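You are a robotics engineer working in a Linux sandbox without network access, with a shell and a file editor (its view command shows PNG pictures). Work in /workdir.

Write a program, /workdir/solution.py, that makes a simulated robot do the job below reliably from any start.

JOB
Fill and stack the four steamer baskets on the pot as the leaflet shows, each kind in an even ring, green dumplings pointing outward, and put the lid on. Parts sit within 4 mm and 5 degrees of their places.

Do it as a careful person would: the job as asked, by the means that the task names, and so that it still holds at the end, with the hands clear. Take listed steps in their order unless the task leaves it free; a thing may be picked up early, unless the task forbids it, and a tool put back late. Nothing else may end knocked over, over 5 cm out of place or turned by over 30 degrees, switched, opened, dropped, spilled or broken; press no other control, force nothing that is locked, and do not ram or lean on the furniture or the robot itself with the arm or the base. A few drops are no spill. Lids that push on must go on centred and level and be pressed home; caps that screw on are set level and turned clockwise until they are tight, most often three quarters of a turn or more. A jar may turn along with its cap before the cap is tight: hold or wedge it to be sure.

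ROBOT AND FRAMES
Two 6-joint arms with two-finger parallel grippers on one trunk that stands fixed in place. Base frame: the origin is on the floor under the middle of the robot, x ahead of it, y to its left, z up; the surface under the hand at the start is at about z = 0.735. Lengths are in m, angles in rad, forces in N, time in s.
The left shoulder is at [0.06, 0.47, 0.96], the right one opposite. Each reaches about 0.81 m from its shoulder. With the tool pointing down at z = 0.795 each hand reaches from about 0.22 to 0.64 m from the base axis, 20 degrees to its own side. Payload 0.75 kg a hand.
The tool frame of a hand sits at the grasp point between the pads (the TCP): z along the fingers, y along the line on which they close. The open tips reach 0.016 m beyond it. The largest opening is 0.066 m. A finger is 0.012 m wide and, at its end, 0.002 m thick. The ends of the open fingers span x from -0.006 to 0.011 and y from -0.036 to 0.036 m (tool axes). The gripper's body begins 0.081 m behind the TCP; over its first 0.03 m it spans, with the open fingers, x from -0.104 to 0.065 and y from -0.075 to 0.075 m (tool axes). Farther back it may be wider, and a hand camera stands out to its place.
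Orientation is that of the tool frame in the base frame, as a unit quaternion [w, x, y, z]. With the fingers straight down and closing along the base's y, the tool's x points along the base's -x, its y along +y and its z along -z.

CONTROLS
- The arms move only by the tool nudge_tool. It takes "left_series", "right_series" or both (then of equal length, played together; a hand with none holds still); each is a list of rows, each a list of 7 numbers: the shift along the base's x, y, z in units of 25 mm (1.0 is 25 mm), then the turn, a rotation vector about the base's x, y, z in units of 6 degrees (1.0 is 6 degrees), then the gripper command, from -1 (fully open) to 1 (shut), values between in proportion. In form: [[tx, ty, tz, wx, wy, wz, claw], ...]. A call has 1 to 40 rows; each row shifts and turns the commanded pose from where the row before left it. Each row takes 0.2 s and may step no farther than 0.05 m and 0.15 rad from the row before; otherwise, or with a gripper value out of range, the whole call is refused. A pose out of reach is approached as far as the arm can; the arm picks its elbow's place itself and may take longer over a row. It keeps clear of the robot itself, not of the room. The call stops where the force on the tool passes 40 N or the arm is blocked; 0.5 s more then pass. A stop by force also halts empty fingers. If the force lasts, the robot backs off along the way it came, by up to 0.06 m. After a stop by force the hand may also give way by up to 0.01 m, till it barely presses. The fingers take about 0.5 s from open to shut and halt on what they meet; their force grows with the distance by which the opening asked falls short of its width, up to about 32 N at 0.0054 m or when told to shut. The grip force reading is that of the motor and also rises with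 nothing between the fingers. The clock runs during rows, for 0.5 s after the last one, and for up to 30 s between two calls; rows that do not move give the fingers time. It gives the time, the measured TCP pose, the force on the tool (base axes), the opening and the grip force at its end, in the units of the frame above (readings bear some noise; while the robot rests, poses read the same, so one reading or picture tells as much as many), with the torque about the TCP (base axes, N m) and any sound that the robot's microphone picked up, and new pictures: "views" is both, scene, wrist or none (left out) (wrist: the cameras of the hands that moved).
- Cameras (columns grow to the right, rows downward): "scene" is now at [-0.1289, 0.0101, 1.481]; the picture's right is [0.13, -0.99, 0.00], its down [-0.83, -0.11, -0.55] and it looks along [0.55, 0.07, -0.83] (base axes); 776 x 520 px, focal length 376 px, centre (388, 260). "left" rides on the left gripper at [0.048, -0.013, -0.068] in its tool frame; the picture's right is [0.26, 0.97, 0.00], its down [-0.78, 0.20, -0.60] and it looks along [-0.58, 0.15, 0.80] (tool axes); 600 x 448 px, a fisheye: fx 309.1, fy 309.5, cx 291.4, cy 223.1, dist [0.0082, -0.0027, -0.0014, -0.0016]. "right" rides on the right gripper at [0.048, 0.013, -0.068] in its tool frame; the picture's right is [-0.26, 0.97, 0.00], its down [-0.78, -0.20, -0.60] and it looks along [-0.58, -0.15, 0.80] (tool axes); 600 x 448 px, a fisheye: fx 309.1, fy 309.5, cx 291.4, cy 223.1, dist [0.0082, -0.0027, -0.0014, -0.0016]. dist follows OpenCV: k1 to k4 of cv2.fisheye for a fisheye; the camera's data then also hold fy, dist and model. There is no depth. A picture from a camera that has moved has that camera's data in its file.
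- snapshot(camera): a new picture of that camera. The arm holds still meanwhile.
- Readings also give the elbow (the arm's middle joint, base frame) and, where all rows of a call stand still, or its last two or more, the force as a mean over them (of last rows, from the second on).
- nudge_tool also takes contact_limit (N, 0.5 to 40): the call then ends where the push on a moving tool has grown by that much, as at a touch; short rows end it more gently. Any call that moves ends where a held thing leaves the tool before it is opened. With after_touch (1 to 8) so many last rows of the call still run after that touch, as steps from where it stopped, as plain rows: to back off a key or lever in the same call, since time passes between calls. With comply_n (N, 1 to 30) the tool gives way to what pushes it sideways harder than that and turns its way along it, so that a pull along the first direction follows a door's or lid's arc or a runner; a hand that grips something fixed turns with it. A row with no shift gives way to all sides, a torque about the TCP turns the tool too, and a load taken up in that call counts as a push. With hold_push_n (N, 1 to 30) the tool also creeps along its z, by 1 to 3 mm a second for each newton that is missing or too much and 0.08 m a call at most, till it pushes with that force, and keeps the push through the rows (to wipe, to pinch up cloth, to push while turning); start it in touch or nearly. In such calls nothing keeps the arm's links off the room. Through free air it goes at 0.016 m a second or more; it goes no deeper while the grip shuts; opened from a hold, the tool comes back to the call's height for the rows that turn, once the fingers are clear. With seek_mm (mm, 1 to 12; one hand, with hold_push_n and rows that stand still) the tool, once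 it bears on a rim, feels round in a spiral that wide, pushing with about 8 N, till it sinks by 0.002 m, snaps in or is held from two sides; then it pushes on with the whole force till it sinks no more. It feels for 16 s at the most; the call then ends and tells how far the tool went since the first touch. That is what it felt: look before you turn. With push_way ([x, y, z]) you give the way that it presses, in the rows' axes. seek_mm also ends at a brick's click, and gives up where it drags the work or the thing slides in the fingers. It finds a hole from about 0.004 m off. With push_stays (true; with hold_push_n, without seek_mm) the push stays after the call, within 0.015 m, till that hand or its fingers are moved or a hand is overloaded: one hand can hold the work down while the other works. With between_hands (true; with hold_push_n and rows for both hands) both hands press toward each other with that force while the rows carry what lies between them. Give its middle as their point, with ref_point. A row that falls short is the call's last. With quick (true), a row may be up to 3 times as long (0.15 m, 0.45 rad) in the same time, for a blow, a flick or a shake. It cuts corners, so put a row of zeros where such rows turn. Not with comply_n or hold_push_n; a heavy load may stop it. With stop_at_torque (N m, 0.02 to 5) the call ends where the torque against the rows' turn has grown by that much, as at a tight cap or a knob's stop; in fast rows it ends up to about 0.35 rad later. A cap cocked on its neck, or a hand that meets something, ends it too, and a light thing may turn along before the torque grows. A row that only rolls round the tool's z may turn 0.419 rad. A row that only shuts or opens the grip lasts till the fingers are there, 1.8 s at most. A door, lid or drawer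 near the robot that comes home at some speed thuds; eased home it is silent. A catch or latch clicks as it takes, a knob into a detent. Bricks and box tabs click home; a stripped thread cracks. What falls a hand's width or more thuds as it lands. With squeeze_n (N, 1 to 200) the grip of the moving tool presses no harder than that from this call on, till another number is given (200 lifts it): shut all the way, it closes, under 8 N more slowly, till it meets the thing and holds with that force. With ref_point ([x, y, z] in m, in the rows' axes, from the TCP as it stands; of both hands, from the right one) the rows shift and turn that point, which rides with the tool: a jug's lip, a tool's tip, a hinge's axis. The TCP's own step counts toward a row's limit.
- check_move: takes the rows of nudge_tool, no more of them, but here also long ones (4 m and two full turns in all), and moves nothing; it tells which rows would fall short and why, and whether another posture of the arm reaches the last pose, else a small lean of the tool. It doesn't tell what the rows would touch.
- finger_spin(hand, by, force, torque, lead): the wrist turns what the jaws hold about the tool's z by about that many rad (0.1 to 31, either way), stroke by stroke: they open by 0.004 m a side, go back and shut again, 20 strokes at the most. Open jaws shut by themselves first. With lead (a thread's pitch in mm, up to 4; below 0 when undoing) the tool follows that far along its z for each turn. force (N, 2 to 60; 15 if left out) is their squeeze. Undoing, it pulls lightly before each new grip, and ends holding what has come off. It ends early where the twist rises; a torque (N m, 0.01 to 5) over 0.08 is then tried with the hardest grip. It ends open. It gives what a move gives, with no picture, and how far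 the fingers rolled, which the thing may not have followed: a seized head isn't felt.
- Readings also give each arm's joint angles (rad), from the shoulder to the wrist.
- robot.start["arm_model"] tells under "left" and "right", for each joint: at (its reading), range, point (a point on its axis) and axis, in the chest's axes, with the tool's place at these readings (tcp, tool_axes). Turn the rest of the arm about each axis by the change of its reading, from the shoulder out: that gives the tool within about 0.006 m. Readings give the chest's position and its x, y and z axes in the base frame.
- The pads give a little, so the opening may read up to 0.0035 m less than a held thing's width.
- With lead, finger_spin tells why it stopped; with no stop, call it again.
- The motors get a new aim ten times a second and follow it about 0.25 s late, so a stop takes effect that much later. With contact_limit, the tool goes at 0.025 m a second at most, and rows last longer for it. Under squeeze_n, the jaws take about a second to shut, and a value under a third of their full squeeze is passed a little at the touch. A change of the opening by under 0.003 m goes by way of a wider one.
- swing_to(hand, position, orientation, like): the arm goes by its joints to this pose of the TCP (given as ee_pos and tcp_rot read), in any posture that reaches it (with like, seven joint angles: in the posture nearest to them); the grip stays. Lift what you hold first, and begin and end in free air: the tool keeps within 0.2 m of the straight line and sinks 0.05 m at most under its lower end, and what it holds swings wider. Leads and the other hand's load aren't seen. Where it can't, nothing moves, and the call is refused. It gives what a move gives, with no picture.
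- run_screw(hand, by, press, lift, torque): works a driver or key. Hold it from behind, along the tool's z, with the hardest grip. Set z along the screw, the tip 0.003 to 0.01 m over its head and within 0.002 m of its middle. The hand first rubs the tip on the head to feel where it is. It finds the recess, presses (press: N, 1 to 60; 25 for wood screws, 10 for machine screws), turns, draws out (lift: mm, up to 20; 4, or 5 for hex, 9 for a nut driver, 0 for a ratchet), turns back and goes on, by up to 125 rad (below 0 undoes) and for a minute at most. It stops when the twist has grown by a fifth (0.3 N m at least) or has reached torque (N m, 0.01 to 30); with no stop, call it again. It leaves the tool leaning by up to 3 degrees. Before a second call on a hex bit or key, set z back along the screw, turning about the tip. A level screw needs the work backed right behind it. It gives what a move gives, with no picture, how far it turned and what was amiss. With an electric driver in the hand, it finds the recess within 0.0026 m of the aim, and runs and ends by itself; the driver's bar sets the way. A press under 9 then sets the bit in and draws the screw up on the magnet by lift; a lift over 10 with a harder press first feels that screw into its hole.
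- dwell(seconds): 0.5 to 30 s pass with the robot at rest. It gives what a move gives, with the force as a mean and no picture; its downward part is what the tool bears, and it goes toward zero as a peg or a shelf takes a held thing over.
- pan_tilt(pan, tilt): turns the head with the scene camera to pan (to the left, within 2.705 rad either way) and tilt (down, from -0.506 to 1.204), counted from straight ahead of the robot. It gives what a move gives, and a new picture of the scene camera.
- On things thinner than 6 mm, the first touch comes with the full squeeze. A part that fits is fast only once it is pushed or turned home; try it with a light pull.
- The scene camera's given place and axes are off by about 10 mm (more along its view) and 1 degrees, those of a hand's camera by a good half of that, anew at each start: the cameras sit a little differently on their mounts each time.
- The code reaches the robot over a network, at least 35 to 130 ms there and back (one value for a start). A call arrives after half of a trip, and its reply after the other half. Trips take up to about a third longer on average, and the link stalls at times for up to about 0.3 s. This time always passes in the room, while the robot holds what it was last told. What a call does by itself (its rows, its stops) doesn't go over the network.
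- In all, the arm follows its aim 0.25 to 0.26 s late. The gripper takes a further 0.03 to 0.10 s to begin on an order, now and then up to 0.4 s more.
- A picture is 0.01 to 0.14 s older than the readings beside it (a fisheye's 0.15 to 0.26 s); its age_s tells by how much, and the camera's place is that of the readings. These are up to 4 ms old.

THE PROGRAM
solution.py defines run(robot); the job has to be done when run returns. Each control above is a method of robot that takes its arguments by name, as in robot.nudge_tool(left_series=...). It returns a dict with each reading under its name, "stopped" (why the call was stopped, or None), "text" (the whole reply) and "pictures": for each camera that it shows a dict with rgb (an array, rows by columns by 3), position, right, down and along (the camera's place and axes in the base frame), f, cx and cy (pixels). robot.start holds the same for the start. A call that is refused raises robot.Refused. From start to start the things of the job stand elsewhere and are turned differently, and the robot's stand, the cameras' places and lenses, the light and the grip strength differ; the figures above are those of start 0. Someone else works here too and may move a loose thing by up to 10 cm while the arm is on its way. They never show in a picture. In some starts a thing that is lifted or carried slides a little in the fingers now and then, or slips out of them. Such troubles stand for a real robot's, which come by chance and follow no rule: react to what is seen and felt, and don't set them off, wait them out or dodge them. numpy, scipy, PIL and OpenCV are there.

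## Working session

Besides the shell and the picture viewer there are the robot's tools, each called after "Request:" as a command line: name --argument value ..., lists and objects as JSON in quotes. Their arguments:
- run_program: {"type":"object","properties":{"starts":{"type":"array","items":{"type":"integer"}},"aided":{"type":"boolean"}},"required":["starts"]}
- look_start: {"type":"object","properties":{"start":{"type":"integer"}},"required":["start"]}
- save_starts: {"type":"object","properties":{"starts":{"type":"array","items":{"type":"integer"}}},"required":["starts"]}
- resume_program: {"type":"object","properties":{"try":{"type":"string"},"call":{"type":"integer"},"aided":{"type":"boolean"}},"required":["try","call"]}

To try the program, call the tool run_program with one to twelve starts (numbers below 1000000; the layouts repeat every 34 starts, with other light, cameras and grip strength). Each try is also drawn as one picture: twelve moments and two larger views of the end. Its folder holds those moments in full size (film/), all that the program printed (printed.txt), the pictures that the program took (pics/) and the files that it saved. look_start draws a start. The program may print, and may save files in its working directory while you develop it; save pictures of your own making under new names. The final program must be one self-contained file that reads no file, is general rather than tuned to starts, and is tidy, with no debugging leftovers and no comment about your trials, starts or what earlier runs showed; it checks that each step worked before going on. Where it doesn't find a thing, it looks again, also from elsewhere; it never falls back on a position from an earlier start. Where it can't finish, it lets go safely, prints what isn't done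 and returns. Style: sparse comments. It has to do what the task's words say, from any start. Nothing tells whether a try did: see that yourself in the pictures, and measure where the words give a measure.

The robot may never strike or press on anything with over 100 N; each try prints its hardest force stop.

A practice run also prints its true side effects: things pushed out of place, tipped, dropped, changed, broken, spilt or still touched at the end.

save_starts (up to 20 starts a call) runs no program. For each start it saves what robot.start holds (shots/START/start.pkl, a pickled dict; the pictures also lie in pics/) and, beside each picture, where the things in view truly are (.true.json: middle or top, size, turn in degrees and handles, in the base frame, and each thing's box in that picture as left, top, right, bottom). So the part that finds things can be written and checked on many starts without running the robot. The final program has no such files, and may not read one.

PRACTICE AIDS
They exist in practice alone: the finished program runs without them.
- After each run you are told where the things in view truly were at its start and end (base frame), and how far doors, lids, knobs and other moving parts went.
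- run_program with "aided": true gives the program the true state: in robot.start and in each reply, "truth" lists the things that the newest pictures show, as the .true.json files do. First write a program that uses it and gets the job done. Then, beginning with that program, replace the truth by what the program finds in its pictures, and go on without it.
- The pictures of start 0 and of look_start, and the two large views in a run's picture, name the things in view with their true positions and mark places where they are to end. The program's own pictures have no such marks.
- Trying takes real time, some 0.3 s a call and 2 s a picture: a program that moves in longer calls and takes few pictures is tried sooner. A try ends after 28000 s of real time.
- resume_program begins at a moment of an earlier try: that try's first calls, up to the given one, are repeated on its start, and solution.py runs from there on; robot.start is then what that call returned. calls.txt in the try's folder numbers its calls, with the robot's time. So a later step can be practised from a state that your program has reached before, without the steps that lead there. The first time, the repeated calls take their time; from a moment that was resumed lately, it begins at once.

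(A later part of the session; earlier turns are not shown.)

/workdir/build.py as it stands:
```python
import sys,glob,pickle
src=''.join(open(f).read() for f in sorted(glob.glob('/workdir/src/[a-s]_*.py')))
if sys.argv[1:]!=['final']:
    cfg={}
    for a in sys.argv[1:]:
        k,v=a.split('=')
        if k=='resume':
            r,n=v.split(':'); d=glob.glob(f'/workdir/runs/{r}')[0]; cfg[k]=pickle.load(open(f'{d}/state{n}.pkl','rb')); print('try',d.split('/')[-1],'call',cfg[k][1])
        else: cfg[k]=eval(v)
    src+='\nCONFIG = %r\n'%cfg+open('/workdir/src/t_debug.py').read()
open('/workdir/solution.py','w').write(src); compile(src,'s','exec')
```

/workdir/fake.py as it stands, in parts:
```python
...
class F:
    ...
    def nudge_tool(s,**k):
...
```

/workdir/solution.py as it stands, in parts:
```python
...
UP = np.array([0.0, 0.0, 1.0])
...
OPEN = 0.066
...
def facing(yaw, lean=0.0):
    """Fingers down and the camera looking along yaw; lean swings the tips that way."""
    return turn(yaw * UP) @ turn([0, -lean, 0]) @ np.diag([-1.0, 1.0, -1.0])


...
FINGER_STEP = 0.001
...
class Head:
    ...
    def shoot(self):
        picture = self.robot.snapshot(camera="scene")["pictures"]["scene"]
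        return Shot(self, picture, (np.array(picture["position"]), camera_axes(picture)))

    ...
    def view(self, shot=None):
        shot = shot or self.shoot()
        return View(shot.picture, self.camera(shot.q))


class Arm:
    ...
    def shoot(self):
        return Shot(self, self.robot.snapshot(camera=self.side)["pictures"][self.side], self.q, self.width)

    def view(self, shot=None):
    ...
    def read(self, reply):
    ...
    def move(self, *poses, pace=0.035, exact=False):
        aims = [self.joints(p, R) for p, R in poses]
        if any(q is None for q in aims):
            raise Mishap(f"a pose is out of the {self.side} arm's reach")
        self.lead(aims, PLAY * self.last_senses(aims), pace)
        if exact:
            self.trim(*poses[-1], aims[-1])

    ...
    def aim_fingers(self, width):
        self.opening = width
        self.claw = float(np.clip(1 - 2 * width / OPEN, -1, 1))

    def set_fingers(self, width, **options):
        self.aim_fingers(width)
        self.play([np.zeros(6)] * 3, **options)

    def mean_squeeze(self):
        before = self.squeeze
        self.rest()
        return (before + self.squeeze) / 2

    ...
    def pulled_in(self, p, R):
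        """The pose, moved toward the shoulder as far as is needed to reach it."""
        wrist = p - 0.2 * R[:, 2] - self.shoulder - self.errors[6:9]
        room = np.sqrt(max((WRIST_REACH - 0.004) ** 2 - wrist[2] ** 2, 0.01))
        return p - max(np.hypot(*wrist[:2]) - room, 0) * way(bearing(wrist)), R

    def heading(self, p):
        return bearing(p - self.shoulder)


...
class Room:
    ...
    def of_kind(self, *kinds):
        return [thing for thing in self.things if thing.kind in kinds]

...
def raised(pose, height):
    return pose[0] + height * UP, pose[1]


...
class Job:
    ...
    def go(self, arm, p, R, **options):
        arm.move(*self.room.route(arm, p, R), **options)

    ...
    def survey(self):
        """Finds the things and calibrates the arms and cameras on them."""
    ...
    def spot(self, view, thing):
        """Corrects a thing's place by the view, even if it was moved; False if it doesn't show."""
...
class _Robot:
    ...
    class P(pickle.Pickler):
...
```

```bash
cd /workdir; cat > tmp/exp_t.py <<'E'

def touch(arm):
    free=0.0387; aim=free; miss=0; log=[]
    for k in range(200):
        arm.set_fingers(aim+0.004+0.002*(k%2),squeeze_n=200)
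        nearest=free-0.00008-(free-0.00008-arm.width)%FINGER_STEP
        if nearest<free-0.00034-0.00002*max(miss-6,0): miss+=1; continue
        miss=0; aim=nearest; arm.set_fingers(aim+0.00015); f=arm.mean_squeeze(); log.append('%.1f/%.1f/%.1f'%(aim*1000,arm.width*1000,f))
        if f>0.3:
            f=(f+arm.mean_squeeze())/2
            if f>0.45: return aim,log,k
        if aim<0.0358: return None,log,k
        free=aim
def experiment(job):
    arm=job.right; N=[0]; job.survey(); rng=np.random.default_rng(int(job.pot.p[0]*1e7)); out=open('res.txt','w')
    def cones():
        arm.shoot(); return [t for t in _T['truth'] if 'cone' in t['name']]
    def gone(C):
        n=sum(t['centre'][2]<-1 for t in C); b=n>N[0]; N[0]=max(n,N[0]); return b
    for piece,m in zip(sorted(job.room.of_kind('cone'),key=lambda t:t.p[0])[:4],'ABCA'):
        if N[0]>=3 or _T['t']>600: break
        try:
            head=arm.heading(piece.p); res=[]
            for k in range(3):
                yaw=head-0.6+0.19*k; R=facing(yaw); P=lambda:(piece.p+0.0198*UP-R[:,0]*0.002,R)
                arm.aim_fingers(0.056); job.go(arm,*raised(P(),0.05)); job.spot(arm.view(),piece); pose=P()
                arm.move(pose,pace=0.02,exact=True); z=(arm.p-piece.p)[2]*1000
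                aim,log,n=touch(arm); res.append('[z%.1f>%.1f n%d %s]'%(z,(arm.p-piece.p)[2]*1000,n,' '.join(log[-2:])))
                if gone(cones()): res.append('TOUCHBROKE'); break
                if aim is None: res.append('none'); arm.set_fingers(0.056); continue
                t=_T['t']; o=arm.opening
                if m=='A': arm.set_fingers(o-0.00305)
                if m=='C': arm.set_fingers(o-0.0014)
                if m=='B':
                    ws=list(o-np.arange(1,9)*0.0002); ws+=ws[-1:]*2
                    arm.read(job.robot.nudge_tool(right_series=[[0]*6+[float(1-2*w/OPEN)] for w in ws])); arm.aim_fingers(ws[-1])
                res.append('%.1f/%.1f(%.1fs)'%(arm.width*1000,arm.squeeze,_T['t']-t))
                if gone(cones()): res.append('BROKE'); break
                try: arm.move(raised(pose,0.03),pace=0.01)
                except Mishap: pass
                if gone(cones()): res.append('LIFTBROKE'); break
                res.append('%.1f/%.1f'%(arm.width*1000,arm.squeeze)); arm.move(raised(pose,0.001),pace=0.008); arm.set_fingers(0.056)
                if gone(cones()): res.append('DOWNBROKE'); break
            arm.set_fingers(0.056); arm.move(arm.pulled_in(arm.p+0.06*UP,arm.R))
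        except Mishap as e:
            res.append(str(e)); arm.set_fingers(0.056); arm.move(arm.pulled_in(arm.p+0.06*UP,arm.R))
        out.write('%s %s\n'%(m,' '.join(res))); out.flush()
E
python3 build.py exp=1; cat tmp/exp_t.py >> solution.py
```

```text
(no output)
```

Request:
run_program --starts '[0,2,13]' --aided true

```text
start 0: the program ran to its end; ended at 368 s after 280 calls; force stops 0; side effects: st corn0 broken; st corn1 broken; st corn3 broken; picture: runs/032_start0/film.png
truly, at the start (base frame, m): steamer pot middle [0.542, 0.025, 0.784], turned -90.0 degrees; bamboo steamer basket middle [0.378, 0.387, 0.774], turned -90.0 degrees; frozen white bun middle [0.31, -0.122, 0.763], turned -3.0 degrees; frozen white bun middle [0.34, -0.215, 0.763], turned -9.0 degrees; frozen white bun middle [0.318, -0.324, 0.763], turned -83.0 degrees; bamboo steamer basket middle [0.378, 0.207, 0.774], turned -53.0 degrees; frozen yellow corn cone middle [0.395, -0.153, 0.764], turned -81.0 degrees; frozen yellow corn cone middle [0.42, -0.215, 0.764], turned -2.0 degrees; frozen yellow corn cone middle [0.42, -0.295, 0.764], turned -9.0 degrees; frozen yellow corn cone middle [0.42, -0.375, 0.764], turned -3.0 degrees; bamboo steamer basket middle [0.604, 0.42, 0.774], turned -166.0 degrees; frozen green dumpling middle [0.5, -0.135, 0.761], turned 8.0 degrees; frozen green dumpling middle [0.489, -0.206, 0.761], turned -126.0 degrees; frozen green dumpling middle [0.309, -0.383, 0.761], turned -13.0 degrees; frozen green dumpling middle [0.488, -0.368, 0.761], turned 101.0 degrees; bamboo steamer basket middle [0.556, 0.207, 0.774], turned 21.0 degrees
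truly, at the end (base frame, m): steamer pot middle [0.542, 0.025, 0.784], turned -90.0 degrees; bamboo steamer basket middle [0.378, 0.387, 0.774], turned -90.0 degrees; frozen white bun middle [0.31, -0.122, 0.763], turned -3.0 degrees; frozen white bun middle [0.34, -0.215, 0.763], turned -9.0 degrees; frozen white bun middle [0.318, -0.324, 0.763], turned -83.0 degrees; bamboo steamer basket middle [0.378, 0.207, 0.774], turned -53.0 degrees; frozen yellow corn cone middle [-8.549, -1.653, -59.983], turned -72.0 degrees; frozen yellow corn cone middle [-8.55, -0.653, -59.983], turned -3.0 degrees; frozen yellow corn cone middle [0.421, -0.291, 0.764], turned -16.0 degrees; frozen yellow corn cone middle [-8.551, 1.347, -59.983], turned -5.0 degrees; bamboo steamer basket middle [0.604, 0.42, 0.774], turned -166.0 degrees; frozen green dumpling middle [0.509, -0.133, 0.761], turned 5.0 degrees; frozen green dumpling middle [0.489, -0.206, 0.761], turned -126.0 degrees; frozen green dumpling middle [0.309, -0.383, 0.761], turned -13.0 degrees; frozen green dumpling middle [0.488, -0.368, 0.761], turned 101.0 degrees; bamboo steamer basket middle [0.556, 0.207, 0.774], turned 21.0 degrees

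start 2: the program ran to its end; ended at 343 s after 241 calls; force stops 0; side effects: st corn0 broken; st corn1 broken; st corn2 broken; picture: runs/032_start2/film.png
truly, at the start (base frame, m): steamer pot middle [0.542, 0.125, 0.784], turned -90.0 degrees; bamboo steamer basket middle [0.354, 0.536, 0.774], turned -163.0 degrees; frozen white bun middle [0.34, -0.035, 0.763], turned 0.0 degrees; frozen white bun middle [0.324, -0.11, 0.763], turned -157.0 degrees; frozen white bun middle [0.34, -0.195, 0.763], turned -5.0 degrees; bamboo steamer basket middle [0.378, 0.307, 0.774], turned -53.0 degrees; frozen yellow corn cone middle [0.42, -0.035, 0.764], turned 8.0 degrees; frozen yellow corn cone middle [0.42, -0.115, 0.764], turned -3.0 degrees; frozen yellow corn cone middle [0.42, -0.195, 0.764], turned -9.0 degrees; frozen yellow corn cone middle [0.42, -0.275, 0.764], turned -3.0 degrees; bamboo steamer basket middle [0.619, 0.531, 0.774], turned 17.0 degrees; frozen green dumpling middle [0.517, -0.02, 0.761], turned 148.0 degrees; frozen green dumpling middle [0.53, -0.131, 0.761], turned 103.0 degrees; frozen green dumpling middle [0.594, -0.035, 0.761], turned 48.0 degrees; frozen green dumpling middle [0.579, -0.219, 0.761], turned -165.0 degrees; bamboo steamer basket middle [0.556, 0.307, 0.774], turned 21.0 degrees
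truly, at the end (base frame, m): steamer pot middle [0.542, 0.125, 0.784], turned -90.0 degrees; bamboo steamer basket middle [0.354, 0.536, 0.774], turned -163.0 degrees; frozen white bun middle [0.34, -0.035, 0.763], turned 0.0 degrees; frozen white bun middle [0.32, -0.106, 0.763], turned -156.0 degrees; frozen white bun middle [0.34, -0.195, 0.763], turned -5.0 degrees; bamboo steamer basket middle [0.378, 0.307, 0.774], turned -53.0 degrees; frozen yellow corn cone middle [-8.55, -1.55, -59.983], turned 7.0 degrees; frozen yellow corn cone middle [-8.55, -0.55, -59.983], turned -5.0 degrees; frozen yellow corn cone middle [-8.55, 0.45, -59.983], turned -9.0 degrees; frozen yellow corn cone middle [0.42, -0.275, 0.764], turned -3.0 degrees; bamboo steamer basket middle [0.619, 0.531, 0.774], turned 17.0 degrees; frozen green dumpling middle [0.517, -0.02, 0.761], turned 148.0 degrees; frozen green dumpling middle [0.53, -0.131, 0.761], turned 103.0 degrees; frozen green dumpling middle [0.594, -0.035, 0.761], turned 48.0 degrees; frozen green dumpling middle [0.579, -0.219, 0.761], turned -165.0 degrees; bamboo steamer basket middle [0.556, 0.307, 0.774], turned 21.0 degrees

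start 13: the program ran to its end; ended at 229 s after 158 calls; force stops 0; side effects: st corn0 broken; st corn1 broken; st corn2 broken; picture: runs/032_start13/film.png
truly, at the start (base frame, m): steamer pot middle [0.542, 0.125, 0.784], turned -90.0 degrees; bamboo steamer basket middle [0.369, 0.564, 0.774], turned 86.0 degrees; frozen white bun middle [0.334, -0.096, 0.763], turned -74.0 degrees; frozen white bun middle [0.511, -0.178, 0.763], turned -138.0 degrees; frozen white bun middle [0.309, -0.188, 0.763], turned 12.0 degrees; bamboo steamer basket middle [0.378, 0.307, 0.774], turned -53.0 degrees; frozen yellow corn cone middle [0.42, -0.035, 0.764], turned 8.0 degrees; frozen yellow corn cone middle [0.42, -0.115, 0.764], turned -3.0 degrees; frozen yellow corn cone middle [0.42, -0.195, 0.764], turned -9.0 degrees; frozen yellow corn cone middle [0.42, -0.275, 0.764], turned -3.0 degrees; bamboo steamer basket middle [0.575, 0.522, 0.774], turned 5.0 degrees; frozen green dumpling middle [0.494, -0.022, 0.761], turned 154.0 degrees; frozen green dumpling middle [0.5, -0.115, 0.761], turned 6.0 degrees; frozen green dumpling middle [0.531, -0.273, 0.761], turned -18.0 degrees; frozen green dumpling middle [0.304, -0.269, 0.761], turned -119.0 degrees; bamboo steamer basket middle [0.556, 0.307, 0.774], turned 21.0 degrees
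truly, at the end (base frame, m): steamer pot middle [0.542, 0.125, 0.784], turned -90.0 degrees; bamboo steamer basket middle [0.369, 0.564, 0.774], turned 86.0 degrees; frozen white bun middle [0.334, -0.096, 0.763], turned -74.0 degrees; frozen white bun middle [0.511, -0.178, 0.763], turned -138.0 degrees; frozen white bun middle [0.309, -0.188, 0.763], turned 12.0 degrees; bamboo steamer basket middle [0.378, 0.307, 0.774], turned -53.0 degrees; frozen yellow corn cone middle [-8.55, -1.55, -59.983], turned 7.0 degrees; frozen yellow corn cone middle [-8.55, -0.55, -59.983], turned -3.0 degrees; frozen yellow corn cone middle [-8.55, 0.45, -59.983], turned -10.0 degrees; frozen yellow corn cone middle [0.42, -0.275, 0.764], turned -3.0 degrees; bamboo steamer basket middle [0.575, 0.522, 0.774], turned 5.0 degrees; frozen green dumpling middle [0.494, -0.022, 0.761], turned 154.0 degrees; frozen green dumpling middle [0.5, -0.115, 0.761], turned 6.0 degrees; frozen green dumpling middle [0.531, -0.273, 0.761], turned -18.0 degrees; frozen green dumpling middle [0.304, -0.269, 0.761], turned -119.0 degrees; bamboo steamer basket middle [0.556, 0.307, 0.774], turned 21.0 degrees
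```

```bash
cd /workdir; cat runs/032_*/res.txt
```

```text
A [z20.5>18.3 n96 35.8/35.8/0.1 35.6/35.5/0.1] none [z19.5>19.4 n0 38.6/38.9/0.8] 35.7/0.0(1.9s) BROKE
B [z18.9>18.9 n11 38.5/38.7/0.3 38.2/38.5/0.8] 37.6/0.1(2.6s) BROKE
C [z20.1>21.0 n35 37.5/37.6/0.2 37.3/37.6/0.6] 36.2/0.0(1.9s) BROKE
A [z19.8>18.8 n9 38.5/38.7/0.1 38.2/38.4/0.9] 35.2/0.0(1.7s) BROKE
B [z20.6>19.2 n31 37.8/37.8/0.3 37.5/37.8/0.9] 36.5/0.0(7.6s) BROKE
C [z21.1>21.8 n23 37.8/38.1/0.2 37.5/37.8/0.8] 36.8/0.1(1.7s) BROKE
A [z20.0>21.2 n18 38.4/38.5/0.3 38.0/38.3/1.0] 35.0/0.1(2.0s) BROKE
B [z21.8>25.2 n88 36.7/37.0/0.3 36.3/36.7/1.7] 34.8/0.0(2.9s) BROKE
C [z19.4>19.0 n24 38.4/38.5/0.1 37.9/38.1/0.6] 36.5/0.1(1.3s) BROKE
```

```bash
cd /workdir; ls; wc -l src/*.py; cat src/c_arm.py
```

```text
an1.py
an2.py
an3.py
an4.py
an5.py
an6.py
an7.py
an8.py
an9.py
base0.py
build.py
dev.py
dv.py
eng.py
f2.py
fake.py
fing.py
geo.py
kin.py
m1.py
pics
r1.py
runs
s1.py
s2.py
s3.py
s4.py
s5.py
sh1.py
sh2.py
sh3.py
sheet.py
shots
solution.py
src
start0
t1.py
t2.py
tmp
tr.py
v1.py
v2.py
walk.py
walk2.py
walk3.py
walk4.py
   64 src/a_geom.py
  484 src/b_vision.py
  255 src/c_arm.py
   73 src/d_calibrate.py
  118 src/e_room.py
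  681 src/f_job.py
   97 src/t_debug.py
   21 src/t_survey.py
 1793 total
# ---------------------------------------------------------------- arms

JOINTS = [0, 1, 3, 4, 5, 6]
PLAY = np.array([0.0022, 0.012, 0.008, 0.002, 0.003, 0.003])  # friction dead band of each joint
SAG = np.array([0, -0.012, -0.010, 0, 0, 0])
WRIST_REACH = 0.586
FINGER_STEP = 0.001
FINGER_STIFFNESS = 3300  # N/m


@dataclass(eq=False)
class Shot:
    source: object
    picture: dict
    q: np.ndarray = None
    width: float = 0.0


class Head:
    """The scene camera; self.errors corrects its given place and axes."""

    DOUBT = np.array([0.012] * 3 + [0.02] * 3)

    def __init__(self, robot):
        self.robot = robot
        self.errors = np.zeros(6)

    def shoot(self):
        picture = self.robot.snapshot(camera="scene")["pictures"]["scene"]
        return Shot(self, picture, (np.array(picture["position"]), camera_axes(picture)))

    def camera(self, given, errors=None):
        errors = self.errors if errors is None else errors
        return given[0] + errors[:3], turn(errors[3:]) @ given[1]

    def view(self, shot=None):
        shot = shot or self.shoot()
        return View(shot.picture, self.camera(shot.q))


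class Arm:
    """Poses are those of the real fingers: the readings corrected by self.errors."""

    DOUBT = np.array([0.015, 0.015, 0.015, 0.05, 0.05, 0.05] + [0.005] * 3 + [0.0015] * 3 + [0.008] * 3)

    def __init__(self, robot, side):
        self.robot, self.side = robot, side
        start = robot.start
        model = start["arm_model"][side]
        chest, axes = np.array(start["chest position"]), np.array(start["chest axes"])
        self.zero = np.array(model["at"])[JOINTS]
        self.limits = np.array(model["range"])[JOINTS]
        self.axes = unit(np.array(model["axis"])[JOINTS] @ axes)
        self.pivots = np.array(model["point"])[JOINTS] @ axes + chest
        self.tcp = np.array(model["tcp"]) @ axes + chest
        self.tool = Rotation.from_matrix((np.array(model["tool_axes"]) @ axes).T).as_matrix()
        self.shoulder = self.pivots[1]
        self.errors = np.zeros(15)  # joint offsets, shift of the base, shift of the tool, turn of the camera
        self.slack = np.zeros(6)
        self.aim_fingers(OPEN)
        self.load = None  # the thing last taken
        self.held = None  # its pose in the tool frame while it is held
        self.grip = 0.0  # its width
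        self.slipped = False
        self.read(start)
        picture = start["pictures"][side]
        p, R = self.chain(self.q)[:2]
        self.eye = R.T @ (picture["position"] - p)
        self.eye_axes = R.T @ camera_axes(picture)

    def chain(self, q):
        R, t, axes, pivots = np.eye(3), np.zeros(3), [], []
        for axis, pivot, angle in zip(self.axes, self.pivots, q - self.zero):
            axes.append(R @ axis)
            pivots.append(R @ pivot + t)
            step = turn(axis * angle)
            t = t + R @ (pivot - step @ pivot)
            R = R @ step
        p = R @ self.tcp + t
        axes, pivots = np.array(axes), np.array(pivots)
        return p, R @ self.tool, np.vstack([np.cross(axes, p - pivots).T, axes.T]), pivots

    def hand(self, q, errors=None):
        errors = self.errors if errors is None else errors
        p, R, J, pivots = self.chain(q + errors[:6])
        return p + errors[6:9] + R @ errors[9:12], R, J, pivots

    def camera(self, q, errors=None):
        errors = self.errors if errors is None else errors
        p, R = self.hand(q, errors)[:2]
        return p + R @ self.eye, R @ turn(errors[12:]) @ self.eye_axes

    def shoot(self):
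        return Shot(self, self.robot.snapshot(camera=self.side)["pictures"][self.side], self.q, self.width)

    def view(self, shot=None):
        shot = shot or self.shoot()
        view = View(shot.picture, self.camera(shot.q))
        p, R = self.hand(shot.q)[:2]
        for side in (-1, 1):
            for part in FINGER_PARTS:
                view.hide(p + finger(part, side, shot.width) @ R.T)
        return view

    def read(self, reply):
        q = np.array(reply[self.side + "_joint angles"])[JOINTS]
        p, _, J, _ = self.chain(q)
        J = J[:3]
        self.q = q + J.T @ np.linalg.solve(J @ J.T + 0.01 * np.eye(3), reply[self.side + "_ee_pos"] - p)
        self.p, self.R = self.hand(self.q)[:2]
        self.width = reply[self.side + "_gripper_width"]
        self.squeeze = reply[self.side + "_grip_force"]
        self.force = np.array(reply[self.side + "_force"])

    def joints(self, p, R):
        """The joint readings that give this pose, or None if it is out of reach."""
        wrist = p - 0.2 * R[:, 2] - self.shoulder - self.errors[6:9]
        if not 0.17 < np.linalg.norm(wrist) < WRIST_REACH:
            return None
        heading = bearing(wrist)
        elbow = 2 * np.arccos(np.linalg.norm(wrist) / 0.606)
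        rise = np.arcsin(unit(wrist)[2])
        q = np.array([heading * np.sign(self.axes[0, 2]), 1.37 - rise - elbow / 2, elbow, 0, 0, 0])
        _, straight, J, _ = self.hand(q)
        basis = np.c_[J[3:, 3], J[3:, 4], np.cross(J[3:, 3], J[3:, 4])]
        q[3:] = Rotation.from_matrix(basis.T @ R @ straight.T @ basis).as_euler("XYX")
        q[5] *= np.sign(J[3:, 3] @ J[3:, 5])
        for _ in range(20):
            here, axes, J, _ = self.hand(q)
            miss = np.r_[p - here, rotvec(R @ axes.T)]
            if np.abs(miss).max() < 2e-5:
                inside = (q > self.limits[:, 0] + 0.06) & (q < self.limits[:, 1] - 0.06)
                return q if inside.all() and q[4] > 0.2 and abs(q[3]) < 2.2 else None
            step = np.linalg.solve(J.T @ J + 1e-6 * np.eye(6), J.T @ miss)
            q = q + step * min(1, 0.4 / np.abs(step).max())
        return None

    def play(self, rows, **options):
        for first in range(0, len(rows), 40):
            series = [[float(x) for x in row] + [self.claw] for row in rows[first:first + 40]]
            reply = self.robot.nudge_tool(**{self.side + "_series": series}, **options)
            self.read(reply)
            if reply["stopped"]:
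                self.slack = np.zeros(6)
                self.slipped |= "left the tool" in reply["stopped"]
                raise Mishap(f"the {self.side} arm was {reply['stopped']}")

    def rest(self):
        self.play([np.zeros(6)])

    def follow(self, aims, pace):
        """Leads the commanded pose along straight lines through these joint angles."""
        path = [q + SAG for q in [self.q + self.slack] + aims]
        p, R = self.chain(path[0])[:2]
        rows = []
        for a, b in zip(path, path[1:]):
            begin, end = p, self.chain(b)[0]
            swing = max(np.abs(b - a)[3:].max(), abs((b - a)[5] - (b - a)[0])) * 1.15
            count = int(np.ceil(max(np.linalg.norm(end - begin) / pace, swing / 0.14, 0.01)))
            shares = np.linspace(0, 1, count + 1)[1:]
            if count > 2:
                shares = np.cumsum([0.35] + [1] * count + [0.35]) / (count + 0.7)
            for share in shares:
                next_p, next_R = begin + (end - begin) * share, self.chain(a + (b - a) * share)[1]
                spin = rotvec(next_R @ R.T)
                parts = int(np.linalg.norm(spin) / 0.149) + 1
                rows += [np.r_[(next_p - p) / 0.025, spin / np.radians(6)] / parts] * parts
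                p, R = next_p, next_R
        self.play(rows + [np.zeros(6)])

    def lead(self, aims, slack, pace):
        """Goes through the joint angles; the command ends beyond the last ones by slack."""
        before = self.q
        self.follow(aims[:-1] + [aims[-1] + slack], pace)
        slid = (np.abs(self.q - before) > 0.0015) & (np.abs(slack) > 0.5 * PLAY)
        self.slack = np.where(slid, PLAY * np.sign(slack), np.clip(aims[-1] + slack - self.q, -PLAY, PLAY))

    def last_senses(self, aims):
        """Which way each joint turns last on the straight lines through these joint angles."""
        senses = np.where(self.slack < 0, -1, 1)
        for a, b in zip([self.q] + aims, aims):
            end, _, J, _ = self.hand(b)
            rate = np.linalg.solve(J, np.r_[end - self.hand(a)[0], J[3:] @ (b - a)])
            senses = np.where(np.abs(rate) > 0.002, np.sign(rate), senses)
        return senses

    def move(self, *poses, pace=0.035, exact=False):
        aims = [self.joints(p, R) for p, R in poses]
        if any(q is None for q in aims):
            raise Mishap(f"a pose is out of the {self.side} arm's reach")
        self.lead(aims, PLAY * self.last_senses(aims), pace)
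        if exact:
            self.trim(*poses[-1], aims[-1])

    def trim(self, p, R, goal):
        """Takes out what is left of the way. The big joints stick and slip, so the wrist does what it can."""
        for attempt in range(6):
            miss = np.r_[p - self.p, rotvec(R @ self.R.T)]
            local = np.kron(np.eye(2), R.T)
            x, y, depth, *tilt, roll = local @ miss
            tilt = np.hypot(tilt[0] + y / 0.2, tilt[1] - x / 0.2)
            if attempt < 4 and (abs(depth) > 0.0015 + 0.0003 * attempt or tilt > 0.018):
                step = np.where(np.abs(goal - self.q) > 0.002, goal - self.q, 0)
            elif np.hypot(x, y) > 0.0006 + 0.0001 * attempt or abs(roll) > 0.008:
                J = local @ self.hand(self.q)[2]
                step = np.r_[0, 0, 0, np.linalg.solve(J[[0, 1, 5], 3:], [x, y, roll])]
            else:
                break
            slack = PLAY * np.sign(step) * (np.abs(step) > 0.0007)
            self.lead([self.q + step], 0.9 * slack + 0.1 * self.slack, 0.02)

    def aim_fingers(self, width):
        self.opening = width
        self.claw = float(np.clip(1 - 2 * width / OPEN, -1, 1))

    def set_fingers(self, width, **options):
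        self.aim_fingers(width)
        self.play([np.zeros(6)] * 3, **options)

    def mean_squeeze(self):
        before = self.squeeze
        self.rest()
        return (before + self.squeeze) / 2

    def pinch(self, widest, narrowest):
        """Closes on a brittle thing till it is just held.

        The fingers stop only on a coarse grid, which shifts a little with every small change of the opening.
        """
        aim = widest - 0.0002
        for k in range(150):
            self.set_fingers(aim + 0.004 + 0.002 * (k % 2), squeeze_n=200)
            nearest = aim - 0.0001 - (aim - 0.0001 - self.width) % FINGER_STEP
            if nearest < widest - 0.0006:
                continue
            aim = nearest
            self.set_fingers(aim + 0.00015)
            overlap = (self.mean_squeeze() / FINGER_STIFFNESS + self.width - aim) / 2
            if overlap > 0.00028 or aim < narrowest:
                return
            widest = aim + max(overlap, 0) + 0.00008

    def holds(self):
        return not self.slipped and self.width > 0.5 * self.grip

    def pulled_in(self, p, R):
        """The pose, moved toward the shoulder as far as is needed to reach it."""
        wrist = p - 0.2 * R[:, 2] - self.shoulder - self.errors[6:9]
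        room = np.sqrt(max((WRIST_REACH - 0.004) ** 2 - wrist[2] ** 2, 0.01))
        return p - max(np.hypot(*wrist[:2]) - room, 0) * way(bearing(wrist)), R

    def heading(self, p):
        return bearing(p - self.shoulder)
```

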